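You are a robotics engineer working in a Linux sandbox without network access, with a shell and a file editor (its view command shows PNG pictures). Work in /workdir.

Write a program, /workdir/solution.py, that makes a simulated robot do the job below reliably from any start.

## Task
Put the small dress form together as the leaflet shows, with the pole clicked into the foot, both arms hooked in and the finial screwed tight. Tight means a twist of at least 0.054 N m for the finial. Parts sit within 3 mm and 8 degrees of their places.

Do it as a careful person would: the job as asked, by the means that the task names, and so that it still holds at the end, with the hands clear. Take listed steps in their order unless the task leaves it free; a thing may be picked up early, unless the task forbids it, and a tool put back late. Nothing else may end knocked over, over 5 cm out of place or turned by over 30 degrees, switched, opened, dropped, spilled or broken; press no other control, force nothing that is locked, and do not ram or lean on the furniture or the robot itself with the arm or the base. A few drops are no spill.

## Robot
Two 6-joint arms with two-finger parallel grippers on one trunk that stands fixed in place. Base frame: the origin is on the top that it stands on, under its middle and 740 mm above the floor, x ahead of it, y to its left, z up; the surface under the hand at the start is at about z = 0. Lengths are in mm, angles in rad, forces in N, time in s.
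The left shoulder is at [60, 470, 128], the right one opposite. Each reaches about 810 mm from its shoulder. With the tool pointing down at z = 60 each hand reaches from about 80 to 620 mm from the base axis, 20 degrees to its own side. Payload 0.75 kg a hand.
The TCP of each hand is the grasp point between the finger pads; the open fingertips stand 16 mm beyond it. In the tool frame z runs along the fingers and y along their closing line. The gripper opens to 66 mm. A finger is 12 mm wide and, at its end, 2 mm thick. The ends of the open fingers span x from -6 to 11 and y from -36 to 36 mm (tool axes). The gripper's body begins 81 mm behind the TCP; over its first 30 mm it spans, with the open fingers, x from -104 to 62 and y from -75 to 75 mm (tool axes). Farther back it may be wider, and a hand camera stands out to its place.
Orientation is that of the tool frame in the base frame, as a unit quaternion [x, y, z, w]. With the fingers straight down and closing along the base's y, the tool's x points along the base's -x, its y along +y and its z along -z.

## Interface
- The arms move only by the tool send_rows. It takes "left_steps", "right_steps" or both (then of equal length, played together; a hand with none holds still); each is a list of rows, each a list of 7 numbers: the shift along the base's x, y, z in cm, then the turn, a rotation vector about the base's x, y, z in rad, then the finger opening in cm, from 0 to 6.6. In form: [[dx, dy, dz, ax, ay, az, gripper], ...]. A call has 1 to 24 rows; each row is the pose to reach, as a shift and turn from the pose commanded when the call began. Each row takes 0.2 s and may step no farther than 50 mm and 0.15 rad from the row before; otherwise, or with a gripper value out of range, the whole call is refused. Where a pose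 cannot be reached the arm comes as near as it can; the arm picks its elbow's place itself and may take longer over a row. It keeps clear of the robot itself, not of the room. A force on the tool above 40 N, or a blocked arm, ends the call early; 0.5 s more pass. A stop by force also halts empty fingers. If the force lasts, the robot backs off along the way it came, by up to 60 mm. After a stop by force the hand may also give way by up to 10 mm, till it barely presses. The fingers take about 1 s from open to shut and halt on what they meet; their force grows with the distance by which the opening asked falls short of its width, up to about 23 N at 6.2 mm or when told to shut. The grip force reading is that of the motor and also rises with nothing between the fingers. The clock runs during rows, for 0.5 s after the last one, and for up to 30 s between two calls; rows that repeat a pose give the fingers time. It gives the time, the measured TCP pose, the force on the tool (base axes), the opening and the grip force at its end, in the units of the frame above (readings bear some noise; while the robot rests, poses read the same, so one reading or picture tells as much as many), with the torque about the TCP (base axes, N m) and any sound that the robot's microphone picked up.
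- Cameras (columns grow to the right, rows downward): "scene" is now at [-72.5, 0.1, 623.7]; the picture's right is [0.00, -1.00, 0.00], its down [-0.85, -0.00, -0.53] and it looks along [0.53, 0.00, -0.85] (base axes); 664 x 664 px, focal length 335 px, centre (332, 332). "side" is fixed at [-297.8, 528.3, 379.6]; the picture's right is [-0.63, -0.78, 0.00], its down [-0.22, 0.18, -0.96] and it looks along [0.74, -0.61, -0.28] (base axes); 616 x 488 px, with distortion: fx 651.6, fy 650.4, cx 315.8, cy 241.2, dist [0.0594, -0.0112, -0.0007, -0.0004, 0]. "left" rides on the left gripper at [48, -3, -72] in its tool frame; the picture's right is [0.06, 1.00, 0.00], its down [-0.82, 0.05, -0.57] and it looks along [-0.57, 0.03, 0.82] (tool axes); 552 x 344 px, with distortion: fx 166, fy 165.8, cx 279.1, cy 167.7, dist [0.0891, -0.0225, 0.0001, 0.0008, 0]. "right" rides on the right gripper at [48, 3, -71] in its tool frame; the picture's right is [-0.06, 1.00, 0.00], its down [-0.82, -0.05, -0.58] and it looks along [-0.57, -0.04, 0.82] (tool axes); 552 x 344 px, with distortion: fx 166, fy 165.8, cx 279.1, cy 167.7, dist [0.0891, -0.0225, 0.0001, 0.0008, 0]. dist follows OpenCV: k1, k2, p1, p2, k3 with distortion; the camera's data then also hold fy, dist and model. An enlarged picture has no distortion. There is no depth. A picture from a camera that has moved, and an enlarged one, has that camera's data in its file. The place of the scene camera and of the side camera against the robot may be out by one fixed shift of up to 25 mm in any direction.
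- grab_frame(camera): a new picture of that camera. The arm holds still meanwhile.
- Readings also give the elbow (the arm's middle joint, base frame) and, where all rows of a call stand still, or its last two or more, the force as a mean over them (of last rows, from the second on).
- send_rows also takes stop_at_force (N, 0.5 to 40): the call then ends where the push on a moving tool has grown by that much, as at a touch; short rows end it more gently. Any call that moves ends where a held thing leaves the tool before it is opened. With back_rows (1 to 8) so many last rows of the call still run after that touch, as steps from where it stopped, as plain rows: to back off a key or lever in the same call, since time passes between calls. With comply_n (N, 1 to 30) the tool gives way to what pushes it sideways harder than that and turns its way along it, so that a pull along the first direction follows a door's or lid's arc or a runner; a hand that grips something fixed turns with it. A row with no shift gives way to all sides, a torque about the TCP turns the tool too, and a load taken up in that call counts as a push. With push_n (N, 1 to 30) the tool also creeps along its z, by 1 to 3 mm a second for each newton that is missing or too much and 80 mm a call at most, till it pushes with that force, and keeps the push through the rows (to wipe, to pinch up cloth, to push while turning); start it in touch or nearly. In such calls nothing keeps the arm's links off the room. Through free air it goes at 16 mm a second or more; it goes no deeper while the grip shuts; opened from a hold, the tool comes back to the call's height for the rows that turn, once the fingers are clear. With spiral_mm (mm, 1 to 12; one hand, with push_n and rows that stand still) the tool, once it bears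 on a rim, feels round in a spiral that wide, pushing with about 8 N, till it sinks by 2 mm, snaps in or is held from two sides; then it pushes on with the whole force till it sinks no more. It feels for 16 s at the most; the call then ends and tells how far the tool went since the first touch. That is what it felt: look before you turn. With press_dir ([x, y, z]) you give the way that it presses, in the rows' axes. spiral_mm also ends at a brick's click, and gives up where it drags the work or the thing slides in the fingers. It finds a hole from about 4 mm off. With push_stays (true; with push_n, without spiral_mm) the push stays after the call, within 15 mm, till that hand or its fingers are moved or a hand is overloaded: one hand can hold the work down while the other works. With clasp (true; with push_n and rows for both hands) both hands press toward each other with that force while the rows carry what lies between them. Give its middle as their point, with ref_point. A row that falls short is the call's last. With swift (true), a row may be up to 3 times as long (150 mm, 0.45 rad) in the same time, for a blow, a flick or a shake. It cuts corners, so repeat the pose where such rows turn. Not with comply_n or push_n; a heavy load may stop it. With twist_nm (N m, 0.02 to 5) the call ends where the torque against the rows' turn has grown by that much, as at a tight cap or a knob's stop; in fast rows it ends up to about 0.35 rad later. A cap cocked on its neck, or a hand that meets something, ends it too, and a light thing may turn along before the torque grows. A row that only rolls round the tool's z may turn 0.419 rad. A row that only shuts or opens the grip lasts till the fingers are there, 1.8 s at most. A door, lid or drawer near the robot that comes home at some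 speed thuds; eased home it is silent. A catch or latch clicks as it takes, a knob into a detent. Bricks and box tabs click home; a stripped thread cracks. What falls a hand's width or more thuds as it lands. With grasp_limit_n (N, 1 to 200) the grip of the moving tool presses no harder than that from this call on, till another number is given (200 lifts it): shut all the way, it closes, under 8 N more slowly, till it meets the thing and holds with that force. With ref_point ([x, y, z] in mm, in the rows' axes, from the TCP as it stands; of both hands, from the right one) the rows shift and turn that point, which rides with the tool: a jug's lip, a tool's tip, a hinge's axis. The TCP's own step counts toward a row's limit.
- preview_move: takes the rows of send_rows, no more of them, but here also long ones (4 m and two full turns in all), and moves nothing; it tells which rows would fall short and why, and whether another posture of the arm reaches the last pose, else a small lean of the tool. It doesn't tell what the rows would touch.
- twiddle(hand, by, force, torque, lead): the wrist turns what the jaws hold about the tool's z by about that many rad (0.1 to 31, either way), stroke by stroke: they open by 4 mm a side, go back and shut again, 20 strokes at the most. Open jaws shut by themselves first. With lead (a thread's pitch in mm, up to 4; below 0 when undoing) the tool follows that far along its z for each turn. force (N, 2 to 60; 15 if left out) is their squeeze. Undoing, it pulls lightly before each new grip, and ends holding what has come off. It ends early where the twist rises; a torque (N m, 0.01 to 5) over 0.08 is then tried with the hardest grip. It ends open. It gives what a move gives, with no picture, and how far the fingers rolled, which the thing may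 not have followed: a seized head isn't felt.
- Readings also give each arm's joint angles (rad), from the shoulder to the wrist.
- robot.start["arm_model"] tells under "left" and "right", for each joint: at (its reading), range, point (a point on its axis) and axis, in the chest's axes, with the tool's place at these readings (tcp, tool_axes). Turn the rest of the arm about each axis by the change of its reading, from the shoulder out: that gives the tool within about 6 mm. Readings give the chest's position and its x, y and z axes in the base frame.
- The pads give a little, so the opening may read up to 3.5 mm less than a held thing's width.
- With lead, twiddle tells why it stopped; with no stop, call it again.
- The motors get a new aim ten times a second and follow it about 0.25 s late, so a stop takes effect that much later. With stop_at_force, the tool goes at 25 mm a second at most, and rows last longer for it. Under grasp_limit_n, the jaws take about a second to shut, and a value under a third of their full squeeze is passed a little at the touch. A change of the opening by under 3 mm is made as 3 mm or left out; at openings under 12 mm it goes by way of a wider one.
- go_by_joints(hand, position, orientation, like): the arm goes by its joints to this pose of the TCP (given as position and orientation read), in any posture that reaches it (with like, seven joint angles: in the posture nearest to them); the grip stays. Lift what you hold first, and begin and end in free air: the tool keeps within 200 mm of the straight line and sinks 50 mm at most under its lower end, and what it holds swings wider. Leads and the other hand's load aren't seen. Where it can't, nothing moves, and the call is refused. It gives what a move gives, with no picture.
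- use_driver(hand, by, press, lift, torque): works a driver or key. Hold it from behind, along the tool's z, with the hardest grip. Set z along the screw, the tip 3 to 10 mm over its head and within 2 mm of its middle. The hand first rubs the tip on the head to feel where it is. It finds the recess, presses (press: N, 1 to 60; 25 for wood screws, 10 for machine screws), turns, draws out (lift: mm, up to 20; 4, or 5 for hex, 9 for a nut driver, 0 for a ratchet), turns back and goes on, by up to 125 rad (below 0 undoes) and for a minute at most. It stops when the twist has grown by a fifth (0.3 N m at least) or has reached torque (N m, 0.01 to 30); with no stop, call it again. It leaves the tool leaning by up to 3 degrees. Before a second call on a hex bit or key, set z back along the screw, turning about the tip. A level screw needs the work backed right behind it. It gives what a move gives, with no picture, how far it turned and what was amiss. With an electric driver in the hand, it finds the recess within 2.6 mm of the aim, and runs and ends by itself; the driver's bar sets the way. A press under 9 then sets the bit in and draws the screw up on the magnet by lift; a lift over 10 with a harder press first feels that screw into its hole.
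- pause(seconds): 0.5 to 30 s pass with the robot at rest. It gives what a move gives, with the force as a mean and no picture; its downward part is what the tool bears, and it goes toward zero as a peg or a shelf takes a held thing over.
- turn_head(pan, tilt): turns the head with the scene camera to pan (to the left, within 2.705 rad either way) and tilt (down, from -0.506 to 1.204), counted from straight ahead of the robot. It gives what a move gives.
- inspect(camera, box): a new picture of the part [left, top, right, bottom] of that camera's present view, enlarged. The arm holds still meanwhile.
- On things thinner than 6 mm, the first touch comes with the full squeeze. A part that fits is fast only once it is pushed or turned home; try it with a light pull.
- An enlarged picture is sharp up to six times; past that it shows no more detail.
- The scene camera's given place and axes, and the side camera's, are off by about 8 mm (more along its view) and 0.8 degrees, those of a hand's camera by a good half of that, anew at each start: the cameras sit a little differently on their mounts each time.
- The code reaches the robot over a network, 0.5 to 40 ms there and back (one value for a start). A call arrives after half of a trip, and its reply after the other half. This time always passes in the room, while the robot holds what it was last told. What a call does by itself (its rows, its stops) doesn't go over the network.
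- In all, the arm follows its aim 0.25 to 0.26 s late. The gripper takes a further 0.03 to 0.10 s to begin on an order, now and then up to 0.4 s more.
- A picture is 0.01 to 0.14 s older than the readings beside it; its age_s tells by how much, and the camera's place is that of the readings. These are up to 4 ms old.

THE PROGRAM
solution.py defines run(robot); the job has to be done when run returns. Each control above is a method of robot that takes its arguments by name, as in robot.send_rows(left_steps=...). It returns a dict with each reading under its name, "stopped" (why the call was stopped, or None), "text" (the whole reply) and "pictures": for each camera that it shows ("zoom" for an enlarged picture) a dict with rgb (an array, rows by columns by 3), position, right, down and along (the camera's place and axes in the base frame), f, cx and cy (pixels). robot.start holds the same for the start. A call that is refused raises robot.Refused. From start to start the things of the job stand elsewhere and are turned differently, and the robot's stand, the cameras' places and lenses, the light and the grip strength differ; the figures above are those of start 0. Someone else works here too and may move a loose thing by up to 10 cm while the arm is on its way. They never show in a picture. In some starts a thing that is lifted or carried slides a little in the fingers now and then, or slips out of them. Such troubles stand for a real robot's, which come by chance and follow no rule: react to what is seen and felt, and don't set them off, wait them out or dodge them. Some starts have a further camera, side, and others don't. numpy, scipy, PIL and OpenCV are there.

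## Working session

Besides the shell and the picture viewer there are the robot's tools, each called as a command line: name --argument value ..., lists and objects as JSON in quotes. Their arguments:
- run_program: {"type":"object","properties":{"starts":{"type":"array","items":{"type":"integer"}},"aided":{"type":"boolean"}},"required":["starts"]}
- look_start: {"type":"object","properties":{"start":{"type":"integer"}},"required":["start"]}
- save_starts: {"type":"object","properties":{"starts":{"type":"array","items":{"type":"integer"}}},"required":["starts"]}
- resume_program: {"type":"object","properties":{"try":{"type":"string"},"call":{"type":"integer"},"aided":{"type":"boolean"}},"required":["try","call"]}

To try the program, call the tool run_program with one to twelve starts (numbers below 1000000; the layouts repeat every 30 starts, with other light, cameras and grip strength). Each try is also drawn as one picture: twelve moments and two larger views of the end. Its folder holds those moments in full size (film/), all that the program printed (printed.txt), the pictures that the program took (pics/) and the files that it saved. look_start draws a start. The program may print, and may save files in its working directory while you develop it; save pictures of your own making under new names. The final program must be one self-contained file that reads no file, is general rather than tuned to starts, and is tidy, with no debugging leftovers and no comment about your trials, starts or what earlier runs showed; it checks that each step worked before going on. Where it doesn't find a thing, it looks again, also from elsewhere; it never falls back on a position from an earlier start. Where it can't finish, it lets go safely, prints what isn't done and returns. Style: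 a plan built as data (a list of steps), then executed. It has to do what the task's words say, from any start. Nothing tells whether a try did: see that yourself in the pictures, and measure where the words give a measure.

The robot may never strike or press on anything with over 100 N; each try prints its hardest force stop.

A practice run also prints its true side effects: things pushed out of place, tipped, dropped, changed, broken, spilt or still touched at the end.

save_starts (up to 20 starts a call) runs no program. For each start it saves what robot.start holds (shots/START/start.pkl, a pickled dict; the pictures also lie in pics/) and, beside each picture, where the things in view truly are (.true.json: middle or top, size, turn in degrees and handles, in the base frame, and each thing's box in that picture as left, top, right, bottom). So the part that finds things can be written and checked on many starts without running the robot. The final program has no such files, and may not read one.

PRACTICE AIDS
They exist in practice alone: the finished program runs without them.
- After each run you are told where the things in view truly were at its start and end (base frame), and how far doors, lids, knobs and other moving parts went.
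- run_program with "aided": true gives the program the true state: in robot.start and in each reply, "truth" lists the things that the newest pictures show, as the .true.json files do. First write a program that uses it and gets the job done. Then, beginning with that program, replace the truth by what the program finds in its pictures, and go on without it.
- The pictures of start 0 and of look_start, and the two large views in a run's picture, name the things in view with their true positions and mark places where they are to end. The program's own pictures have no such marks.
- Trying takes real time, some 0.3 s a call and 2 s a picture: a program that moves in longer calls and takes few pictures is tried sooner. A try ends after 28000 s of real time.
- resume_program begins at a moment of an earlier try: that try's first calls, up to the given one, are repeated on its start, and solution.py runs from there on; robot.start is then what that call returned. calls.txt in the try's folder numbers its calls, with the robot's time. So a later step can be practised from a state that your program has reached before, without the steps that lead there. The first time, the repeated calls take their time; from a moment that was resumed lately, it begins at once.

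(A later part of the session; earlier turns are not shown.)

```bash
cd /workdir; cat src/j_bench.py src/k_plan.py
```

```text
# ---------------------------------------------------------------- what is where

def board_colour(views):
    points = np.array([(x, y, BOARD_TOP) for x in range(-150, 100, 10) for y in range(-330, 330, 10)])
    return np.median(np.vstack([sample(view.log, view.project(points[view.sees(points)])) for view in views]), 0)


def find_cloth(view):
    """Hulls round the red cloth that may lie beside the board."""
    table = np.array([(x, y, 30.0) for x in range(-300, 400, 8) for y in range(-700, 700, 8) if abs(y) > 330])
    tint = tint_of(sample(view.log, view.project(table)), board_colour([view]))
    red = table[view.sees(table) & (tint[:, 1] > 0.3) & (tint[:, 2] < 0.05)]
    margin = box((-20, 20), (-12, 12), (-30, 45)).corners
    patches = [red[side * red[:, 1] > 0] for side in (1, -1)]
    return [Hull(np.vstack([patch + corner for corner in margin])) for patch in patches if len(patch) > 40]


class Album:
    """Enlarged pictures from a camera that stands still; a new one is taken only where none shows the points."""

    def __init__(self, look, margin):
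        self.look, self.margin, self.views = look, margin, []

    def showing(self, points):
        for view in self.views:
            if view.sees(points, 25).all():
                return view
        self.views.append(self.look(np.vstack([points - self.margin, points + self.margin])))
        return self.views[-1]


class Bench:
    """The parts and the other things on the table, as last seen."""

    def __init__(self, rig):
        self.rig, self.parts, self.fixed = rig, kit(), []

    def furnish(self):
        """Notes what stands about: holder, leaflet, the robot's own mast and feet, and the cloth."""
        leaflet = Hull([(x, y, z) for x, z in ((153, 0), (355, 0), (355, 277), (240, 277)) for y in (-214, 214)])
        mast = Hull(np.vstack([ring(0, 56, 56, 8), ring(80, 56, 56, 8), ring(714, 45, 45, 8) - 162 * EX]))
        feet = [cylinder(arm.shoulder, *size) for arm in self.rig.arms for size in ((108, 0, 22), (72, 0, 75))]
        self.fixed = [box((-14, 14), (-14, 14), (0, 28)).at(HOLDER), leaflet]
        self.fixed += [hull.at(self.rig.arms[0].first_base) for hull in [mast] + feet]
        self.fixed += find_cloth(self.rig.scene_view())

    def placed(self):
        return [part for part in self.parts.values() if part.place is not None]

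    def missing(self):
        return [part for part in self.parts.values() if part.place is None]

    def hulls(self, without=(), arms=()):
        return (self.fixed + [hull for part in self.placed() if part not in without for hull in part.hulls()]
                + [hull for arm in arms for hull in arm_hulls(arm, arm.joints, arm.opening)])

    def blockers(self, *parts):
        return self.hulls(parts, self.rig.arms)

    def form(self):
        return [part for part in self.placed() if part.fitted]

    def move(self, part, place):
        """Notes a new pose; the parts that are fitted together shift as one."""
        shift = (apply(place, part.middle) - part.centre()) * (1, 1, 0)
        for other in self.form() if part.fitted else ():
            other.place = shifted(other.place, shift)
        part.place = place

    def rise(self, part):
        """By how much a part has to be raised to hang free of everything."""
        hulls = self.hulls([part])
        others = np.vstack([apply(other.place, other.skin) for other in self.placed() if other is not part])
        for height in range(0, 400, 5):
            place = shifted(part.place, height * EZ)
            points = apply(place, part.skin)
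            pairs = [(hull, points) for hull in hulls] + [(hull, others) for hull in part.hulls(place)]
            if (points[:, 2] - floor_under(points)).min() > 4 and all(h.distance(p).min() > 4 for h, p in pairs):
                break
        return height

    def open_spots(self, part):
        """Points over the board, and how far each lies from all things but one part."""
        spots = np.array(list(product(range(-140, 100, 35), range(-280, 281, 40), [BOARD_TOP + 15])), float)
        return spots, np.min([hull.distance(spots + EZ * up) for hull in self.hulls([part]) for up in (0, 80)], 0)

    def follow_form(self):
        """Fits the foot and all that is on it as one body, near where it was or, failing that, farther off."""
        foot, form, shape = self.parts["foot"], self.form(), Shape()
        for part in form:
            if part.name != "padded arm":
                part.place = upright((*foot.place[:2, 3], part.place[2, 3]), yaw_of(part.place))
            shape.add(part.shape, inv(foot.place) @ part.place)
        corners, blockers = np.vstack([hull.corners for hull in shape.hulls]), self.blockers(*form)
        for reach, turn in ((0, 8), (120, 180)):
            margin = np.array([reach + 15, reach + 15, 0])
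            view = self.rig.scene_view(np.vstack([apply(foot.place, corners) + way * margin for way in (1, -1)]))
            maps, ticks = edge_maps(view), np.arange(-reach, reach + 1, 40)
            guesses = [slide_over(view, maps, shape, nudge(foot.place, np.r_[x, y, 0, 0, 0, yaw * DEG]), blockers, 25)
                       for x in ticks for y in ticks for yaw in sorted(range(-turn, turn + 1, 2 + turn // 10), key=abs)]
            fits = [fit_shapes([(shape, guess, spread([4, 4, 0.1], [0.1, 0.1, 6]))], [view], blockers, REACHES[:4])[0]
                    for _, guess in sorted(guesses, key=lambda guess: -guess[0])[:2 + reach // 10]]
            fit = max(fits, key=lambda fit: fit.share - 0.02 * norm(gap(fit.place, foot.place)[3:]))
            log("form", reach, fit.share, gap(fit.place, foot.place) / spread(1, 1))  # DEV
            if fit.share > 0.5:
                carried = upright((*fit.place[:2, 3], BOARD_TOP), yaw_of(fit.place)) @ inv(foot.place)
                for part in form:
                    part.place = carried @ part.place
                return
        raise Trouble("the foot is not to be seen")

    def find_standing_pole(self):
        """Looks for the pole in its holder and in the foot; in both it may lean."""
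        pole, foot, leans = self.parts["pole"], self.parts["foot"], np.arange(-4, 4.1, 0.5) * DEG
        for stand in [HOLDER] + ([foot.place @ pose(SOCKET_FLOOR * EZ)] if foot.fitted else []):
            view = self.rig.scene_view(apply(stand, pole.skin))
            maps, blockers = edge_maps(view), self.blockers(pole)
            guesses = [slide_over(view, maps, pole.shape, nudge(stand, np.r_[0, 0, 0, a, b, 0]), blockers, 2)
                       for a in leans for b in leans[::2]]
            body = (pole.shape, max(guesses, key=lambda guess: guess[0])[1], pole.doubt([0.7, 0.7, 0.3], 2))
            fit = fit_shapes([body], [view], blockers, REACHES[1:])[0]
            log("standing pole", fit.share, gap(fit.place, stand) / spread(1, 1))  # DEV
            if fit.share > 0.55:
                pole.place, pole.fitted = fit.place, stand is not HOLDER
                return

    def strays(self, parts):
        """Those of the parts that the head does not see where they were."""
        wide, close = Album(self.rig.scene_view, np.array([110, 110, 0])), Album(self.rig.scene_view, 12)

        def there(part, album):
            view, blockers = album.showing(apply(part.place, part.skin)), self.blockers(part)
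            body = (part.shape, part.place, part.doubt([1, 1, 0.2], 1))
            return (len(seen_pieces(part.shape, part.place, view, blockers)[0]) < 20
                    or fit_shapes([body], [view], blockers, REACHES[1:])[0].share > 0.55)

        return [part for part in parts if not there(part, wide) and not there(part, close)]

    def search(self, look):
        """Looks over the whole table for the parts that have no place; look gives a view of some points."""
        if self.parts["pole"].place is None:
            self.find_standing_pole()
        if not self.missing():
            return
        views = [look(np.array([(x, y, 0) for x in xs for y in ys])) for xs in ((MAP_X[0], -110), (-130, MAP_X[1]))
                 for ys in ((MAP_Y[0], 10), (-10, MAP_Y[1]))]
        maps, board, album = [edge_maps(view) for view in views], board_colour(views), Album(look, 12)
        for round_ in range(4):
            missing = [part for part in self.missing() if round_ or part.name == "foot"]
            tipped, unusual = round_ > 1, round_ > 2
            blockers, found = self.blockers(), []
            for spot, size in odd_spots(views, blockers) if missing else ():
                k = np.argmin([np.abs(view.project(spot) - view.size / 2).max() for view in views])
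                guesses = []
                for part in {part.name: part for part in missing}.values():
                    if size < 0.2 * np.ptp(part.skin, axis=0)[:2].min() and not unusual:
                        continue
                    for rest, tip in product(part.rests[:None if unusual else part.usual], tips_at(spot, 45 * tipped)):
                        score, place = hunch(views[k], maps[k], part, spot, rest, tip, blockers)
                        if score > 0.3 and shows_tint(part, place, views[k], board, blockers):
                            guesses.append((score, part, place))
                for score, part, place in guesses:
                    if score > (0.6 if tipped else 0.75) * max(guess[0] for guess in guesses):
                        found.append((verify(part, place, album, blockers, tipped), part.name))
            for fit, name in sorted(found, key=lambda f: -f[0].share * f[0].count ** 0.1):
                part = next((p for p in missing if p.name == name and p.place is None), None)
                if part and fit.share > (0.65 if unusual else 0.7) and fit.count > 18 and self.vacant(part, fit.place):
                    log("found", round_, name, fit.share, apply(fit.place, part.middle), lean_of(fit.place) / DEG)  # DEV
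                    part.place = fit.place

    def vacant(self, part, place):
        points = apply(place, part.skin)
        return all(np.mean(hull.distance(points) < 2) < 0.15 for hull in self.hulls())
# ---------------------------------------------------------------- choosing grips

STANDOFF = 50.0


def opening_for(width):
    return min(OPEN, width + 12)


class Stop:
    """A pose of a part that a hand comes to along its fingers, and that the part enters or leaves straight up."""

    def __init__(self, place, rise, kind):
        self.place, self.rise, self.kind = place, rise, kind

    def empty_way(self, grips, count):
        tools = (self.place @ grips)[..., None, :, :]
        return tools @ np.array([pose(-EZ * back) for back in np.linspace(STANDOFF, 0, count)])

    def loaded_way(self, grips, count):
        tools = (self.place @ grips)[..., None, :, :]
        return np.array([pose(EZ * height) for height in np.linspace(0, self.rise, count)]) @ tools


class Leg:
    """One carry: an arm takes a part with a grip and brings it to a stop."""

    def __init__(self, arm, grip, width, stop):
        self.arm, self.grip, self.width, self.stop = arm, grip, width, stop

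    def slipped(self):
        """Whether the part sits in the fingers much otherwise than was planned."""
        miss = gap(inv(self.arm.held), self.grip)
        return norm(miss[:3]) > 5 or norm(miss[3:]) > 8 * DEG


def strain(arm, tools):
    """How awkward each run of tool poses is for an arm; infinite where it cannot follow them."""
    joints = arm.readings_for(tools)
    freedom = arm.freedom(joints).min(-1)
    smooth = np.abs(np.diff(joints, axis=-2)).max((-1, -2)) < 0.9
    return np.where(smooth & (freedom > 0.08), 4 * np.maximum(0, 0.55 - freedom), np.inf)


def poor_sight(tools):
    """Hands see a joint best from the side and with their camera beneath."""
    lean = np.arccos(np.clip(-tools[..., 2, 2], -1, 1))
    return 1.5 * (tools[..., 2, 0] > 0) + ((lean - 48 * DEG) / (20 * DEG)) ** 2 + np.abs(tools[..., 0, 2])


class Planner:
    """Finds how a part gets from where it is to a goal: directly, by way of the board, or from hand to hand."""

    def __init__(self, bench, part, goals, hold=None):
        self.bench, self.part, self.goals, self.arms = bench, part, goals, bench.rig.arms
        self.grips, self.widths, self.costs = grips_at(*(hold or (part.contacts, part.pads)))
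        for grip in part.tried:
            self.costs = self.costs + 2 * (np.abs(self.grips[:, :3, 2] - grip[:3, 2]).max(1) < 0.2)
        self.hulls, self.rooms, self.fits = bench.hulls([part]), {}, {}
        self.start, self.holding = (Stop(part.place, part.lift, "lying"),), None
        for arm in self.arms:
            if arm.load is part:
                self.start, self.holding = (), [(0.0, arm, len(self.grips), ())]
                self.fits[len(self.grips)] = True
                self.grips = np.concatenate([self.grips, [inv(arm.held)]])
                self.widths, self.costs = np.r_[self.widths, arm.opening + 1.5], np.r_[self.costs, 0]

    def effort(self, arm, stop, index):
        """The cost of each of these grips at a stop, obstacles aside."""
        grips = self.grips[index]
        tools = np.concatenate([stop.empty_way(grips, 2), stop.loaded_way(grips, 3)[:, 1:]], 1)
        cost = strain(arm, tools)
        if stop.kind == "goal":
            return cost + self.costs[index] / 2 + poor_sight(tools[:, 1])
        return np.where(tools[:, 1, 2, 2] < -0.45, cost + self.costs[index] / 2, np.inf)

    def suits(self, k):
        """Whether the hand can come to a grip and close without fouling the part itself."""
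        if k not in self.fits:
            hulls, width = self.part.shape.hulls, self.widths[k]
            way = Stop(np.eye(4), 0, "air").empty_way(self.grips[k], 6)
            self.fits[k] = (Space(None, hulls, width + 4, floor=False).hand_room(way[-1], 2).min() > 0
                            and Space(None, hulls, opening_for(width), floor=False).hand_room(way, 2).min() > 1
                            and min(hull.at(way[-1]).distance(self.part.skin).min() for hull in PALM) > 6)
        return self.fits[k]

    def tightness(self, arm, stop, k):
        """The cost of the obstacles near a grip at a stop; infinite where the arm would touch them."""
        if (arm, stop, k) not in self.rooms:
            grip, width, room = self.grips[k], self.widths[k], -1
            ways = ((opening_for(width), stop.empty_way(grip, 1 + 4)[::-1]),
                    (width, stop.loaded_way(grip, 2 + int(stop.rise / 20))))
            if Space(arm, self.hulls, ways[0][0]).hand_room(ways[0][1][0], 1)[0] > 0.5 and self.suits(k):
                room = min(Space(arm, self.hulls, opening).clearance(arm.readings_for(way), 8).min()
                           for opening, way in ways)
            self.rooms[arm, stop, k] = 5 / (room + 0.5) if room > 0.5 else np.inf
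        return self.rooms[arm, stop, k]

    def ranked(self, stop_lists, among=None, wanted=8):
        """The best (cost, arm, grip, stops) that work at all stops of one of the lists."""
        options = []
        for arm, stops in product(self.arms, stop_lists):
            index = range(len(self.grips)) if among is None else {k for _, a, k, _ in among if a is arm}
            index, cost = np.array(sorted(index), int), np.zeros(len(index))
            for stop in stops:
                if len(index):
                    cost = cost + self.effort(arm, stop, index)
                    index, cost = index[np.isfinite(cost)], cost[np.isfinite(cost)]
            options += [(c, arm, k, stops) for c, k in zip(cost, index)]
        best = []
        for cost, arm, k, stops in sorted(options, key=lambda option: option[0])[:2500]:
            if len(best) >= wanted and cost > best[wanted // 8][0] - 0.6 * len(stops):
                break
            for stop in stops:
                cost += self.tightness(arm, stop, k) if np.isfinite(cost) else 0
            if np.isfinite(cost):
                best = sorted(best + [(cost, arm, k, stops)], key=lambda option: option[0])
        return best

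    def leg(self, option):
        _, arm, k, stops = option
        return Leg(arm, self.grips[k], self.widths[k], stops[-1])

    def hands_apart(self, giver, taker):
        """The room between two hands while one comes to its grip and the other leaves its own."""
        least = 12.0
        for still, moving in ((giver, taker), (taker, giver)):
            hulls = hand_hulls(self.grips[still], self.widths[still])
            way = Stop(np.eye(4), 0, "air").empty_way(self.grips[moving], 4)
            space = Space(None, hulls, opening_for(self.widths[moving]), floor=False)
            least = min(least, space.hand_room(way, least).min()) if least > 4 else least
        return least

    def meeting(self, giver, taker):
        """The cost and the stop of the best place in the air for one hand to pass the part to the other."""
        turns = Rotation.random(1200, random_state=1).as_matrix()
        spots = apply(self.arms[0].first_base, list(product((190, 260), (-150, 0, 150), (250, 330))))
        places = np.array([pose(spot, turn) for spot in spots for turn in turns]) @ pose(-self.part.middle)
        sight = unit(places[:, :3, 3] - self.bench.rig.scene_camera[:3, 3])
        cost, ways = 0, []
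        for _, arm, k, _ in (giver, taker):
            ways.append(places[:, None] @ Stop(np.eye(4), 0, "air").empty_way(self.grips[k], 3))
            joints = arm.readings_for(ways[-1][:, -1])
            cost = cost + strain(arm, ways[-1]) + 0.1 * norm(joints[:, [3, 5]])
            cost = cost + 2 * np.maximum(0, np.sum(ways[-1][:, -1, :3, 2] * sight, 1))
        for n in np.argsort(cost)[:40]:
            room = 20.0 if np.isfinite(cost[n]) else 0
            for (_, arm, k, _), way, (_, other, j, _), beside in zip((giver, taker), ways, (taker, giver), ways[::-1]):
                if room > 15:
                    links = arm_hulls(other, other.readings_for(beside[n, -1]), self.widths[j])[-2:]
                    space = Space(arm, self.hulls + links, OPEN, apply(inv(self.grips[k]), self.part.skin))
                    room = space.clearance(arm.readings_for(way[n]), room).min()
            if room > 15:
                return cost[n], Stop(places[n], 0, "air")
        return np.inf, None

    def by_hand(self, givers, takers):
        pairs = sorted(((g, t) for g in givers for t in takers if g[1] is not t[1]), key=lambda p: p[0][0] + p[1][0])
        pairs = [(g, t) for g, t in pairs if self.grips[g[2], :3, 2] @ self.grips[t[2], :3, 2] < 0.3]
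        rated = []
        for giver, taker in pairs[::1 + len(pairs) // 600]:
            room = self.hands_apart(giver[2], taker[2])
            if room > 4:
                rated.append((giver[0] + taker[0] + 12 / room, giver, taker))
        plans = []
        for cost, giver, taker in sorted(rated, key=lambda r: r[0])[:24:3]:
            more, stop = self.meeting(giver, taker) if len(plans) < 3 else (np.inf, None)
            if stop:
                plans.append((cost + more, [self.leg((*giver[:3], [stop])), self.leg(taker)]))
        return plans

    def free_stops(self):
        """Places on the board, clear of other things, where the part could lie as it does now or as it should."""
        part, stops = self.part, []
        now = np.argmin([norm(rest[2, :3] - part.place[2, :3]) for rest in part.rests])
        spots, room = self.bench.open_spots(part)
        for rest in (part.rests[k] @ pose(-part.middle) for k in {now, 0}):
            reach = norm(apply(rest, part.skin)[:, :2]).max()
            free = spots[(room > reach + 22) & over_board(spots, -reach - 4)]
            stops += [Stop(rested(part, upright(spot, yaw) @ rest), 45.0, "lying")
                      for spot in free[::1 + len(free) // 24] for yaw in np.arange(8) * np.pi / 4]
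        return stops

    def by_board(self, givers, takers, stops):
        plans = []
        onward = self.ranked([(stop, goal) for stop in stops for goal in self.goals], takers, 200)
        for stop in list({option[3][0]: None for option in onward})[:12]:
            first = self.ranked([(*self.start, stop)], givers)
            if first:
                plans.append((first[0][0] + next(o[0] for o in onward if o[3][0] is stop), [self.leg(first[0])]))
        return plans

    def legs(self):
        """The carries that come next; where they end on the board, the part has to be planned for anew."""
        direct = self.ranked([(*self.start, goal) for goal in self.goals], self.holding)
        plans = [(option[0] - 3, [self.leg(option)]) for option in direct[:1]]
        if not plans or plans[0][0] > 4:
            givers = self.holding or self.ranked([self.start], wanted=120)
            takers = self.ranked([(goal,) for goal in self.goals], wanted=120)
            stops = self.free_stops()
            plans += self.by_board(givers, takers, stops) + self.by_hand(givers, takers)
            if not plans:
                middle = apply(self.arms[0].first_base, (250, 0, 0))
                stops = sorted(stops, key=lambda stop: norm(apply(stop.place, self.part.middle) - middle))[:32]
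                plans = [(o[0], [self.leg(o)]) for o in self.ranked([(*self.start, s) for s in stops], givers)]
        if not plans:
            raise Trouble(f"no grip brings the {self.part.name} to its place")
        self.cost = min(p[0] for p in plans)  # DEV
        return min(plans, key=lambda plan: plan[0])[1]
```

```bash
cd /workdir; cat src/l_work.py
```

```text
# ---------------------------------------------------------------- basic skills

class Worker:
    """Getting ready, getting about, and taking and letting go of parts."""

    def __init__(self, robot):
        self.rig = Rig(robot)
        self.bench = Bench(self.rig)
        self.parts, self.arms = self.bench.parts, self.rig.arms
        self.homes = {arm: arm.readings_for(aimed((230, arm.sign * 400, 330), 0, 0)) for arm in self.arms}

    def holder(self, part):
        return next((arm for arm in self.arms if arm.load is part), None)

    def space(self, arm):
        load = apply(arm.held, arm.load.skin) if arm.load else None
        opening = arm.opening if arm.load else max(arm.opening, arm.grip)
        return Space(arm, self.bench.hulls([arm.load], [self.rig.other(arm)]), opening, load)

    def go(self, arm, joints, margin=18):
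        self.rig.follow(arm, self.space(arm).route(arm.joints, joints, margin))

    def park(self, *arms):
        for arm in arms:
            if travel(arm.joints, self.homes[arm]) > 0.1:
                self.go(arm, self.homes[arm])

    def clear_view(self):
        """Takes both hands up and out of the way, and finds the board."""
        for arm in self.arms:
            if travel(arm.joints, self.homes[arm]) > 0.1:
                self.rig.follow(arm, [arm.joints, arm.joints - 0.25 * np.eye(6)[1], self.homes[arm]])
            self.rig.anchor(arm)
        self.rig.note(self.rig.robot.turn_head(pan=0.0, tilt=1.0))
        self.rig.place_robot()
        self.bench.furnish()

    def find_parts(self):
        self.bench.search(self.rig.scene_view)
        if len(self.bench.placed()) < 4:
            raise Trouble("the parts are not to be seen")

    def calibrate(self, side):
        """Shows the hand camera the grid from postures that differ as much as they can."""
        arm = next(arm for arm in self.arms if arm.side == side)
        spots = [(x, arm.sign * y, BOARD_TOP) for x in (-90, -20, 50) for y in (60, 150, 240)]
        stances = list(product(np.arange(0, 360, 45) * DEG, (0, 35 * DEG), (0, 60 * DEG, -60 * DEG)))
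        joints = arm.readings_for(np.array([backed(aimed(spot, *stance), 175) for spot in spots for stance in stances]))
        joints = joints[(arm.freedom(joints) > 0.3) & (np.abs(joints[:, [3, 5]]).max(1) < 2)]
        joints = joints[self.space(arm).clearance(joints, 45) >= 45]
        tried = []
        while len(arm.sightings) < 7 and len(tried) < 12:
            if arm.sightings and tried:
                score = np.min([norm((joints - done) * (2, 2, 2, 1, 1.5, 0.6)) for done in tried], 0)
            else:
                tool = arm.world(joints)[0]
                score = -100 * tool[:, 2, 2] - norm(tool[:, :2, 3] - (-40, arm.sign * 150))
                score -= sum((200 * (travel(joints, done) < 0.3) for done in tried), 0)
            tried.append(joints[np.argmax(score)])
            self.go(arm, tried[-1], 40 if len(arm.sightings) < 3 else 25)
            self.rig.sight_grid(arm, self.bench.placed())
        log("calibrated", side, len(arm.sightings), len(tried), arm.errors[:6] / DEG)  # DEV
        self.park(arm)
        if len(arm.sightings) < 4:
            raise Trouble(f"the {side} hand camera does not find the grid")

    def review(self):
        """With the hands out of the way, checks that all things are where they were, or finds them anew."""
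        self.park(*self.arms)
        if self.bench.form():
            self.bench.follow_form()
        strays = self.bench.strays([p for p in self.bench.placed() if not p.fitted and not self.holder(p)])
        for part in strays:
            log("STRAY", part.name)  # DEV
            part.place = None
        if strays:
            self.bench.search(self.rig.scene_view)

    def look_for(self, part):
        """Finds a part that has no place: with the head, then with each hand from several sides."""
        if part.place is None:
            self.bench.search(self.rig.scene_view)
        base = self.arms[0].first_base
        for spot, arm in product(((120, 60), (380, 100), (250, 300)), self.arms):
            if part.place is None and not arm.load:
                target = apply(base, (spot[0], arm.sign * spot[1], 0))
                tools = [aimed(target, way * DEG, lean * DEG) @ pose((0, 0, -300), inv(arm.mount())[:3, :3])
                         for way in range(0, 360, 20) for lean in (0, 15, 30)]
                joints = arm.readings_for(np.array(tools))
                rating = np.minimum(arm.freedom(joints), 0.6) * (self.space(arm).clearance(joints) > 25)
                if rating.max() > 0.1:
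                    self.go(arm, joints[np.argmax(rating)])
                    self.rig.sight_grid(arm, self.bench.placed())
                    self.bench.search(lambda points: self.rig.hand_view(arm, points))
                    self.park(arm)
        if part.place is None:
            raise Trouble(f"the {part.name} is not to be found")

    def views(self, arm, points, scene=True):
        """Enlarged pictures of some points from a hand and from the head, and how far each camera may be off."""
        views = [self.rig.hand_view(arm, points)] + [self.rig.scene_view(points) for _ in range(scene)]
        return views, np.array([1.6, 0.3])[:len(views)]

    def spot(self, arm, part, scene):
        """Fits a part that the hand is about to take; gives its pose as that hand sees it."""
        giver = self.holder(part)
        points = apply(part.place, part.skin)
        views, slack = self.views(arm, np.vstack([points - 8, points + 8]), scene)
        sigma = part.doubt(2, 3) if giver else part.doubt([2, 2, 1], (2, 2, 4))
        sigma = sigma if scene else part.doubt([1, 1, 0.3], 1)
        blockers = self.bench.blockers(part)
        fit = fit_shapes([(part.shape, part.place, sigma)], views, blockers, slack=slack)[0]
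        log("spot", part.name, round(fit.share, 2), gap(fit.place, part.place) / spread(1, 1), fit.shifts[0])  # DEV
        show(views, [(part, fit)], blockers)  # DEV
        if fit.share < 0.45:
            raise Trouble(f"the {part.name} is not where it was")
        part.place = fit.place
        if giver:
            giver.held = inv(giver.tool()) @ part.place
        return shifted(fit.place, fit.shifts[0])

    def reach_for(self, arm, part, grip, width):
        """Brings the open hand round a part; gives the part's pose as that hand sees it."""
        rig = self.rig
        arm.grip = opening_for(width)
        self.go(arm, arm.readings_for(backed(part.place @ grip, STANDOFF)))
        tool = self.spot(arm, part, True) @ grip
        rig.settle(arm, backed(tool, STANDOFF), 2.0, 2)
        rig.glide(arm, backed(tool, 22))
        rig.settle(arm, backed(tool, 22), 1.5, 3)
        rig.glide(arm, tool, 4)
        seen = self.spot(arm, part, part.name == "pole")
        rig.settle(arm, seen @ grip, 1.2, 4)
        return seen

    def take(self, part, leg):
        """Takes a part from where it lies or from the other hand."""
        arm, giver = leg.arm, self.holder(part)
        seen = self.reach_for(arm, part, leg.grip, leg.width)
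        opening = self.rig.jaws(arm, 0, grasp_limit_n=200)
        log("take", part.name, "opening", opening, leg.width)  # DEV
        if not 0.75 * leg.width - 3 < opening < leg.width + 4:
            part.tried.append(leg.grip)
            raise Trouble(f"the fingers did not get the {part.name}")
        held = inv(arm.tool()) @ seen
        if part.name == "pole":
            centre, closing = apply(held, leg.grip[:3, 3]), held[:3, :3] @ leg.grip[:3, 1]
            held = pose(centre, rot(np.cross(closing, EY))) @ pose(-centre) @ held
        arm.load, arm.held = part, shifted(held, -EY * apply(held, leg.grip[:3, 3])[1])
        if giver:
            self.let_go(giver)
            self.park(giver)
        self.lift(arm, 0 if giver else part.lift)

    def lift(self, arm, rise):
        """Raises the load till it is seen to hang free."""
        for _ in range(3):
            if rise and self.rig.glide(arm, shifted(arm.tool(), rise * EZ), 5):
                raise Trouble(f"the {arm.load.name} did not come up")
            self.regard(arm)
            if not self.bench.rise(arm.load):
                return
            rise = self.bench.rise(arm.load) + arm.load.lift / 2
        raise Trouble(f"the {arm.load.name} does not come free")

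    def regard(self, arm, base=None, near=None, wide=True):
        """Measures how the hand holds its load and, near some points, where the base for it stands."""
        part, tool = arm.load, arm.tool()
        if arm.opening < 2:
            raise Trouble(f"the {part.name} has slipped out of the fingers")
        points = apply(part.place, part.skin)
        views, slack = self.views(arm, np.vstack([points - 8, points + 8]) if near is None else near)
        blockers = self.bench.blockers(part, base)

        def fitted(slip, reaches):
            bodies = [(part.shape, nudge(tool, slip) @ arm.held, part.doubt(2.5, 3))]
            bodies += [(base.shape, base.place, base.doubt([2, 2, 0.1], (0.1, 0.1, 1.5)))] if base else []
            return fit_shapes(bodies, views, blockers, reaches, slack)

        fits = fitted(np.zeros(6), REACHES[0 if wide else 1:])
        for swings, slides, doubtful in (((0,), part.slides, 1.1 * wide), ((-6, -3, 3, 6), (0,), 0.85 * wide),
                                         (range(-24, 25, 4), part.slides[::-2], 0.6)):
            if fits[0].share < doubtful:
                slips = [np.r_[slide * EZ, swing * DEG * tool[:3, 1]] for swing in swings for slide in slides]
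                others = [fitted(slip, REACHES) for slip in slips]
                fits = max([fits] + others, key=lambda some: some[0].evidence + (8 + 0.05 * some[0].count) * (some is fits))
        for thing, fit in zip((part, base), fits):  # DEV
            log("regard", thing.name, round(fit.share, 2), gap(fit.place, thing.place) / spread(1, 1), fit.shifts[0])  # DEV
        show(views, list(zip((part, base), fits)), blockers)  # DEV
        if fits[0].share < 0.5:
            raise Trouble(f"the {part.name} is not in the hand as it was")
        part.place, arm.held = fits[0].place, inv(tool) @ fits[0].place
        if base:
            if fits[1].share < 0.4:
                raise Trouble(f"the {base.name} is not where it was")
            self.bench.move(base, fits[1].place)

    def let_go(self, arm):
        arm.load = None
        self.rig.jaws(arm, opening_for(arm.opening) if arm.grip == 0 else arm.grip)
        self.rig.glide(arm, backed(arm.tool(), STANDOFF), 5)

    def sink(self, arm, place, goal, step, lag, steer=0.0):
        """Lowers the load in steps to a height over a pose, or till it lags too far; gives the height it has then.

        Steer is the share of the sideways error that each step makes up for.
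        """
        height = reached = arm.load.place[2, 3] - place[2, 3]
        bias = np.zeros(6)
        while reached > goal and reached - height < lag:
            height = max(height - step, min(height - 3, goal - 5))
            aim = nudge(place, bias + np.r_[height * EZ, 0, 0, 0]) @ inv(arm.held)
            stopped = self.rig.glide(arm, aim, 4, learn=False)
            miss = gap(place, arm.load.place)
            bias, reached = bias + steer * miss * (1, 1, 0, 1, 1, 1), -miss[2]
            if stopped:
                break
        log("sink", round(height), -miss / spread(1, 1) if "miss" in locals() else "", arm.force)  # DEV
        return reached

    def ease(self, arm):
        """Takes the pressure off the load."""
        self.rig.drive(arm, [arm.joints], learn=False)

    def put_down(self, leg):
        arm, place, part = leg.arm, leg.stop.place, leg.arm.load
        self.go(arm, arm.readings_for(shifted(place, 35 * EZ) @ inv(arm.held)))
        self.regard(arm)
        self.rig.settle(arm, shifted(place, 15 * EZ) @ inv(arm.held), 1.5, 3)
        self.sink(arm, place, 0.5, 6, 7)
        self.ease(arm)
        self.let_go(arm)
        self.spot(arm, part, True)

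    def fetch(self, part, goals):
        """Gets a part into a hand in a way that suits one of the goals; gives the last leg."""
        for _ in range(5):
            legs = Planner(self.bench, part, goals).legs()
            log("plan", part.name, [(l.arm.side, l.stop.kind, int(l.width), (l.stop.place @ l.grip)[:3, 2].round(2).tolist()) for l in legs])  # DEV
            for leg in legs:
                if leg.arm.load is not part:
                    if not self.rig.other(leg.arm).load:
                        self.park(self.rig.other(leg.arm))
                    self.take(part, leg)
                if leg.stop.kind == "lying":
                    self.put_down(leg)
                elif leg.slipped():
                    break
                elif leg.stop.kind == "air":
                    self.go(leg.arm, leg.arm.readings_for(leg.stop.place @ inv(leg.arm.held)))
                else:
                    return leg
        raise Trouble(f"the {part.name} could not be brought into a good grip")

    def withdraw(self, arm):
        """After a mishap, takes a hand out from among things: straight up with a load, else back along its fingers."""
        if arm.load and self.rig.jaws(arm, 0) < 2:
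            arm.load.place = None
            arm.load = None
        if arm.load:
            try:
                self.lift(arm, self.bench.rise(arm.load) + 12)
            except Trouble as trouble:
                print(trouble)
                self.set_aside(arm)
        elif arm.grip == 0 or self.space(arm).clearance(arm.joints)[0] < 10:
            self.let_go(arm)

    def set_aside(self, arm):
        """Lowers the load as it hangs till it touches, on the nearest free place if it is free, and lets it go."""
        part = arm.load
        if arm.opening > 2 and not self.bench.rise(part):
            spots, room = self.bench.open_spots(part)
            away = norm(spots - part.centre())
            for spot in spots[np.argsort(away / 10 - np.minimum(room, 90))][:40]:
                place = rested(part, shifted(part.place, spot - part.centre()))
                tools = np.array([shifted(place, height * EZ) @ inv(arm.held) for height in (50, 25, 5)])
                if np.isfinite(strain(arm, tools)) and self.space(arm).clearance(arm.readings_for(tools)).min() > 0:
                    self.go(arm, arm.readings_for(tools[0]))
                    self.sink(arm, place, -15, 6, 9)
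                    self.ease(arm)
                    break
        self.let_go(arm)
        part.place = None

    def recover(self):
        for arm in sorted(self.arms, key=lambda arm: arm.load is not None):
            if travel(arm.joints, self.homes[arm]) > 0.1:
                self.withdraw(arm)
                self.park(arm)
        if self.rig.scene_camera is not None and self.rig.follow_board():
            self.bench.furnish()
```

```bash
cd /workdir; cat src/m_build.py src/n_run.py; cat full.py devc.py
```

```text
# ---------------------------------------------------------------- putting the form together

STACK = ("stem", "hip", "waist", "chest", "shoulder", "neck", "plate", "finial")
THREAD_START, THREAD_END, THREAD_PITCH = 7.5, 1.5, 1.0
TIGHT = 0.085
SIDE_PUSHES, TOP_PUSHES = (8, 11, 14, 17, 20), (10, 14, 18, 22, 26, 30)


class Joint:
    """How a part goes onto its base, straight down to one of some seats (poses in the frame of the base).

    Its nose meets the base when it is mouth mm over the seat; from narrows on it fits closely.
    """

    def __init__(self, base, seats, mouth, narrows=None, nose=(0, 0, 0)):
        self.base, self.mouth, self.narrows, self.nose = base, mouth, narrows or mouth, np.array(nose)
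        self.seats = [inv(base.place) @ seat for seat in seats]

    def places(self):
        return [self.base.place @ seat for seat in self.seats]


class Builder(Worker):
    """The steps of the leaflet."""

    def level(self, key):
        """The height at which a part of the stack stands."""
        below = sum(self.parts[k].height for k in STACK[:STACK.index(key)])
        return BOARD_TOP + SOCKET_TOP + below

    def joint(self, key):
        part, foot, pole, shoulder = (self.parts[k] for k in (key, "foot", "pole", "shoulder"))
        if key == "pole":
            seats = [foot.place @ pose((SOCKET_FLOOR + 0.6) * EZ) @ turn for turn in part.turns()]
            return Joint(foot, seats, SOCKET_TOP - SOCKET_FLOOR - 0.6)
        if key in STACK:
            height = self.level(key) + THREAD_START * (key == "finial")
            seat = upright((*pole.centre()[:2], height), np.pi / 2 + wrap(yaw_of(foot.place), np.pi / 2))
            mouth = pole.place[2, 3] + POLE_LENGTH - height
            return Joint(pole, [seat @ turn for turn in part.turns()], mouth, (mouth - STUD_LENGTH) * (key != "finial"))
        seats = [shoulder.place @ turn @ pose((-ARM_HOLE, 0, shoulder.height)) for turn in shoulder.turns()]
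        hooked = [p.place for p in self.bench.placed() if p.fitted and p.name == part.name]
        seats = [seat for seat in seats if all(norm(gap(seat, place)[:3]) > 20 for place in hooked)]
        return Joint(shoulder, seats, PEG_LENGTH, nose=-PEG_LENGTH * EZ)

    def line_up(self, arm, joint, seat, height, wide):
        """Brings the load to a height over its seat."""
        for round_ in range(4):
            tip = apply(shifted(joint.base.place @ seat, height * EZ), joint.nose)
            self.regard(arm, joint.base, tip + box((-32, 32), (-32, 32), (-30, 45)).corners, wide and not round_)
            place = shifted(joint.base.place @ seat, height * EZ)
            miss = apply(place, joint.nose) - apply(arm.load.place, joint.nose)
            if norm(miss * (1, 1, 0.2)) < 1.0 and norm(gap(place, arm.load.place)[3:]) < 1.2 * DEG:
                break
            aim = shifted(place, EZ * (4 if wide and norm(miss[:2]) > 3 else 0))
            left = self.rig.settle(arm, aim @ inv(arm.held), 0.6, 6, apply(arm.held, joint.nose), (1, 1, 0.15))
            log("line up", round_, miss, left)  # DEV

    def join(self, leg, joint):
        """Lowers the load to its seat; where it meets a rim, it is lifted and lined up again."""
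        arm, base, random = leg.arm, joint.base, np.random.default_rng(len(leg.arm.load.tried))
        seat = inv(base.place) @ leg.stop.place
        self.go(arm, arm.readings_for(shifted(leg.stop.place, (joint.mouth + 16) * EZ) @ inv(arm.held)))
        hover, entered = joint.mouth + 6, max(joint.narrows - 4, joint.narrows / 2)
        for attempt in range(8):
            self.line_up(arm, joint, seat, hover, hover > joint.mouth)
            if leg.slipped() and hover > joint.mouth:
                raise Trouble(f"the {arm.load.name} has slid in the fingers")
            aside = np.r_[random.normal(0, 0.1 * attempt, 2), 0]
            height = self.sink(arm, shifted(base.place @ seat, aside), entered - 1, 3, 11, 0.3)
            if height < entered:
                for _ in range(3):
                    if height > 3:
                        self.ease(arm)
                        height = self.sink(arm, base.place @ seat, 2, 12 if height < 30 else 20, 13)
                self.ease(arm)
                self.regard(arm, wide=False)
                height = gap(arm.load.place, base.place @ seat)[2]
                if height < min(7, entered):
                    return base.place @ seat
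            hover = (joint.narrows if height < joint.mouth - 6 else joint.mouth) + 6
            self.ease(arm)
            self.rig.glide(arm, shifted(arm.tool(), (hover + 1 - height) * EZ), 4)
        arm.load.tried.append(leg.grip)
        raise Trouble(f"the {arm.load.name} does not go in")

    def sits(self, part, seat, arm=None):
        """Looks, with the head and perhaps a hand, whether a part sits at a seat, and if so notes it there."""
        points = apply(seat, part.skin)
        points = np.vstack([points - 10, points + 10])
        views, slack = self.views(arm, points) if arm else ([self.rig.scene_view(points)], 0.3)
        blockers = self.bench.blockers(part)
        fit = fit_shapes([(part.shape, seat, part.doubt([1, 1, 2], (1.5, 1.5, 3)))], views, blockers, slack=slack)[0]
        miss = gap(fit.place, seat)
        log("sits", part.name, round(fit.share, 2), miss / spread(1, 1))  # DEV
        show(views, [(part, fit)], blockers)  # DEV
        if fit.share > 0.5 and norm(gap(fit.place @ pose(part.middle), seat @ pose(part.middle)) / spread(4.5, 10)) < 1:
            part.place = fit.place if part.name == "padded arm" else upright(seat[:3, 3], yaw_of(fit.place))
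            part.fitted = True
        return part.fitted

    def bring(self, key):
        """Brings a part to its seat; gives the arm that holds it there, and the seat."""
        part = self.parts[key]
        self.review()
        self.look_for(self.parts["foot"])
        self.parts["foot"].fitted = True
        joint = self.joint(key)
        if part.place is None and not any(self.sits(part, place) for place in joint.places()[:2]):
            self.look_for(part)
        if part.fitted:
            return None, part.place
        leg = self.fetch(part, [Stop(place, joint.mouth + 12, "goal") for place in joint.places()])
        return leg.arm, self.join(leg, joint)

    def push(self, arm, forces):
        """Presses down harder and harder till the pole has clicked or the fingers lose their hold."""
        height = arm.tool()[2, 3]
        for force in forces:
            if "snap" in self.rig.heard or arm.tool()[2, 3] < height - 8 or self.rig.press(arm, force, comply_n=2):
                break
        self.rig.anchor(arm)

    def fit(self, key):
        """Puts a part on the form and lets it go."""
        arm, seat = self.bring(key)
        if arm:
            if key == "pole":
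                self.push(arm, SIDE_PUSHES)
            self.let_go(arm)
            if not self.sits(self.parts[key], seat, arm):
                self.parts[key].place = None
                raise Trouble(f"the {self.parts[key].name} does not sit right")

    def hook(self, key):
        """Hooks in a padded arm: the one beyond the foot first, since it can reach one side only."""
        loose = [k for k, part in self.parts.items() if part.name == "padded arm" and not part.fitted]
        rank = {k: (self.holder(self.parts[k]) is not None, self.parts[k].place is not None and
                    self.parts[k].centre()[0] > 0) for k in loose}
        self.fit(max(loose, key=rank.get))

    def bear_on(self, pole):
        """Takes the standing pole by its stud and bears on its shoulder."""
        planner = Planner(self.bench, pole, [], STUD_HOLD)
        options = planner.ranked([(Stop(pole.place, 0, "goal"),)])
        if not options:
            raise Trouble("the top of the pole is out of reach")
        leg = planner.leg(options[0])
        self.reach_for(leg.arm, pole, leg.grip, leg.width)
        if self.rig.jaws(leg.arm, 0, grasp_limit_n=200) > 2:
            self.push(leg.arm, TOP_PUSHES)
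        self.let_go(leg.arm)

    def click(self, key):
        """Where the pole has not clicked under a hold on its sides, pushes it home from above."""
        pole = self.parts[key]
        if "snap" not in self.rig.heard:
            pole.place, pole.fitted = None, False
            self.review()
            self.look_for(pole)
            if pole.fitted:
                self.bear_on(pole)
            else:
                self.fit(key)
        if "snap" not in self.rig.heard:
            raise Trouble("the pole did not click")

    def stroke(self, arm, tools, squeeze, stops=1):
        """Turns the hand through some poses and back; gives the mean torque that it read at its stops on the way."""
        rig, joints, readings = self.rig, arm.readings_for(tools), []
        rig.settle(arm, tools[0], 1.0, 4)
        if squeeze and not 22 < rig.jaws(arm, 0, grasp_limit_n=squeeze) < 30:
            raise Trouble("the fingers did not get the finial")
        for piece in np.array_split(joints[1:], stops):
            stopped = rig.drive(arm, piece, learn=False)
            readings.append(arm.twist)
            if stopped:
                break
        rig.jaws(arm, opening_for(27))
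        rig.drive(arm, joints[travel(joints, arm.joints).argmin()::-1])
        return np.mean(readings)

    def tighten(self, key):
        """Screws the finial down in strokes about its axis, with a light grip that slips when it is home.

        The twist is what the torque reads more in a firm stroke than in one with open fingers.
        """
        self.review()
        finial = self.parts[key]
        arm = min(self.arms, key=lambda arm: norm(apply(arm.base(), arm.shoulder) - finial.centre()))
        outward = finial.centre() - apply(arm.base(), arm.shoulder)
        azimuths = np.arctan2(outward[1], outward[0]) + np.linspace(45, -45, 19) * DEG
        grips = np.array([aimed(13 * EZ, azimuth, 30 * DEG) @ pose((-3.5, 0, -9)) for azimuth in azimuths])
        finial.place = pose(finial.place[:3, 3])
        self.reach_for(arm, finial, grips[0], 27)
        squeezes = [13, 13, 13, 16, 19, 23]
        for _ in range(8):
            ends = []
            for run in (grips, grips[::-1]):
                self.rig.drive(arm, arm.readings_for(pose(finial.place[:3, 3]) @ run))
                ends.append(self.spot(arm, finial, run is grips)[:3, 3])
            tools = np.array([pose(centre) for centre in np.linspace(ends[1], ends[0], len(grips))]) @ grips
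            left = finial.place[2, 3] - self.level(key) - THREAD_END
            log("finial left", left)  # DEV
            strokes = int(np.clip(4 * left / THREAD_PITCH + 3, 3, 9))
            for _ in range(strokes):
                self.stroke(arm, tools, 7)
            finial.place = shifted(finial.place, -min(left, strokes * THREAD_PITCH / 4) * EZ)
            if left < 2:
                twist = np.mean([self.stroke(arm, tools[:9], squeezes[0], 8) - self.stroke(arm, tools[:9], 0, 8)
                                 for _ in range(2)])
                log("twist", squeezes[0], twist)  # DEV
                squeezes = squeezes[1:] or squeezes
                if twist > TIGHT:
                    return self.let_go(arm)
        raise Trouble("the finial does not get tight")

    def inspect(self):
        """With the hands clear, looks whether all parts are still on the form."""
        self.review()
        strays = self.bench.strays(self.bench.form())
        if strays:
            raise Trouble("not seen in place: " + ", ".join(part.name for part in strays))

    def stand_down(self):
        """Lays down what the hands hold and takes them out of the way."""
        for arm in self.arms:
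            if arm.load:
                self.set_aside(arm)
        self.park(*self.arms)
# ---------------------------------------------------------------- the plan

ATTEMPTS = 6
PLAN = [
    ("find the board", Builder.clear_view),
    ("find the parts", Builder.find_parts),
    ("measure the left arm", Builder.calibrate, "left"),
    ("measure the right arm", Builder.calibrate, "right"),
    ("set the pole into the foot", Builder.fit, "pole"),
    ("click the pole home", Builder.click, "pole"),
    ("slide on the stem", Builder.fit, "stem"),
    ("slide on the hip block", Builder.fit, "hip"),
    ("slide on the waist block", Builder.fit, "waist"),
    ("slide on the chest block", Builder.fit, "chest"),
    ("slide on the shoulder block", Builder.fit, "shoulder"),
    ("hook in the first arm", Builder.hook, "first arm"),
    ("hook in the second arm", Builder.hook, "second arm"),
    ("slide on the neck block", Builder.fit, "neck"),
    ("slide on the neck plate", Builder.fit, "plate"),
    ("set the finial on the pole", Builder.fit, "finial"),
    ("screw the finial tight", Builder.tighten, "finial"),
    ("check the form", Builder.inspect),
]


def succeeds(builder, title, action, *arguments):
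    try:
        action(builder, *arguments)
    except (Trouble, builder.rig.robot.Refused) as trouble:
        print(f"{title}: {trouble}")
        return False
    return True


def carry_out(builder, step):
    for _ in range(ATTEMPTS):
        if succeeds(builder, *step):
            return True
        trouble_hook(builder, step)  # DEV
        succeeds(builder, "get clear", Builder.recover)
    return False


def run(robot):
    builder = Builder(robot)
    for number, step in enumerate(PLAN):
        if not carry_out(builder, step):
            succeeds(builder, "let go", Builder.stand_down)
            print("Not done:", "; ".join(title for title, *_ in PLAN[number:]))
            return
    print("The dress form is together.")
exec(open('/workdir/lib.py').read()); exec(open('/workdir/devc.py').read()); DUMP.append(1)
import traceback
FROM=None; UPTO=99
def brief(robot,foot):
    return [(t['name'][:8],(np.array(t['centre'])-foot).astype(int).tolist(),t['tilt'],int(t['yaw'])) for t in robot.truth.values()]
def trouble_hook(w,step):
    log('TROUBLE in',step[0],'call',w.rig.robot.n); log(brief(w.rig.robot,w.foot0)); save_state(w,'t%d'%w.rig.robot.n)
def run(robot):
    first=0
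    if FROM: robot,w=resume(robot,FROM[0]); first=FROM[1]; w.foot0=w.__dict__.get('foot0',np.zeros(3))
    else:
        robot=Recorder(robot); w=Builder(robot); w.foot0=foot_of(robot) if 'truth' in robot.start else np.zeros(3)
    for n,step in list(enumerate(PLAN))[first:UPTO]:
        log('=====',n,step[0],'call',robot.n,'cpu',round(time.process_time()-T0),'real',round(time.time()-T1))
        try: ok=carry_out(w,step)
        except Exception: traceback.print_exc(file=sys.stdout); return
        if n==1 and 'truth' in robot.start: log('CHECK',check(w.bench,robot.start['truth'],w.foot0))
        if not ok: log('GAVE UP',step[0]); succeeds(w,'let go',Builder.stand_down); return
        if n>=3: save_state(w,'p%d'%(n+1))
    log('DONE',robot.n,round(time.time()-T1))
# dev helpers on top of lib (exec after lib)
from rec import *
def truth_place(t,foot):
    return np.array(t['centre'])-foot
def foot_of(robot): return np.array([t for t in robot.start['truth'] if 'foot' in t['name']][0]['centre'])*(1,1,0)
def park(rig):
    for arm in rig.arms:
        u=arm.joints.copy(); u[1]-=.25
        rig.follow(arm,[arm.joints,u,arm.readings_for(aimed((230,arm.sign*400,330),0,0))]); rig.anchor(arm); arm.park=arm.joints
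    rig.note(rig.robot.turn_head(pan=0.0,tilt=1.0)); rig.place_robot()
def check(bench,truth,foot):
    out=[]
    for k,p in bench.parts.items():
        T=[t for t in truth if p.name in t['name']]
        if p.place is None: out.append(k+' MISSING'); continue
        if not T: out.append(k+' ?'); continue
        t=min(T,key=lambda t:norm(t['centre']-foot-p.centre())); e=p.centre()-(t['centre']-foot)
        dy=wrap(yaw_of(p.place)-t['yaw']*DEG,2*np.pi/p.fold)/DEG if k!='finial' and 'arm' not in k else 0
        dt=lean_of(p.place)/DEG-t['tilt']
        if norm(e)>1.6 or abs(dy)>2 or abs(dt)>3: out.append('%s %s yaw %.0f tilt %.0f/%d'%(k,e.round(1),dy,lean_of(p.place)/DEG,t['tilt']))
    return out
def pack(v): return dict(rgb=v.rgb.astype(np.uint8),f=v.f,cx=v.centre[0]+.5,cy=v.centre[1]+.5),v.camera
def save_state(w,name):
    """everything the worker knows, to go on from with resume_program"""
    r=w.rig.robot; w.rig.robot=None
    st=dict(arms=[{k:v for k,v in a.__dict__.items() if k!='load'} for a in w.arms],loads=[next((k for k,p in w.parts.items() if p is a.load),None) for a in w.arms],
      foot0=getattr(w,'foot0',None),places={k:(p.place,p.fitted) for k,p in w.parts.items()},cam=w.rig.scene_camera,fixed=[h.corners for h in w.bench.fixed],plain=w.rig.plain,
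      homes=[w.homes[a] for a in w.arms],start={k:v for k,v in r.start.items()},call=r.n,heard=w.rig.heard)
    w.rig.robot=r; pickle.dump(st,open(name+'.state','wb')); log('STATE',name,'call',r.n)
def load_state(robot,f,cls=None):
    st=pickle.load(open('/workdir/runs/'+f+'.state','rb')); robot.start=st['start']; robot.n=st.get('call',0); w=(cls or Builder)(robot)
    for a,d,l,h in zip(w.arms,st['arms'],st['loads'],st['homes']): a.__dict__.update(d); a.load=w.parts.get(l); w.homes[a]=h
    for k,p in w.parts.items(): p.place,p.fitted=st['places'][k]
    w.rig.scene_camera=st['cam']; w.bench.fixed=[Hull(c) for c in st['fixed']]; w.foot0=st.get('foot0',np.array((380,-40,0))); w.rig.plain=st['plain']; w.rig.heard=st.get('heard','snap')
    return w

def tr(robot,foot,*names): return [(t['name'][:8],(np.array(t['centre'])-foot).tolist(),t['tilt'],t['yaw']) for t in robot.last.get('truth',[]) if any(n in t['name'] for n in names)]
def resume(robot,f):
    now=robot.start; robot=Recorder(robot); w=load_state(robot,f); w.rig.note(now); return robot,w
def load_fits(d):
    f=open('/workdir/runs/'+d+'/fits.pkl','rb'); out={}
    while True:
        try: n,vs,fs,bl=pickle.load(f)
        except EOFError: return out
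        out[n]=(vs,fs,bl)
def unpack(rec):
    vs,fs,bl=rec; return [View(dict(rgb=cv2.imdecode(b,1),f=f,cx=c[0]+.5,cy=c[1]+.5),cam) for b,f,c,cam in vs],fs,[Hull(c) for c in bl]
```

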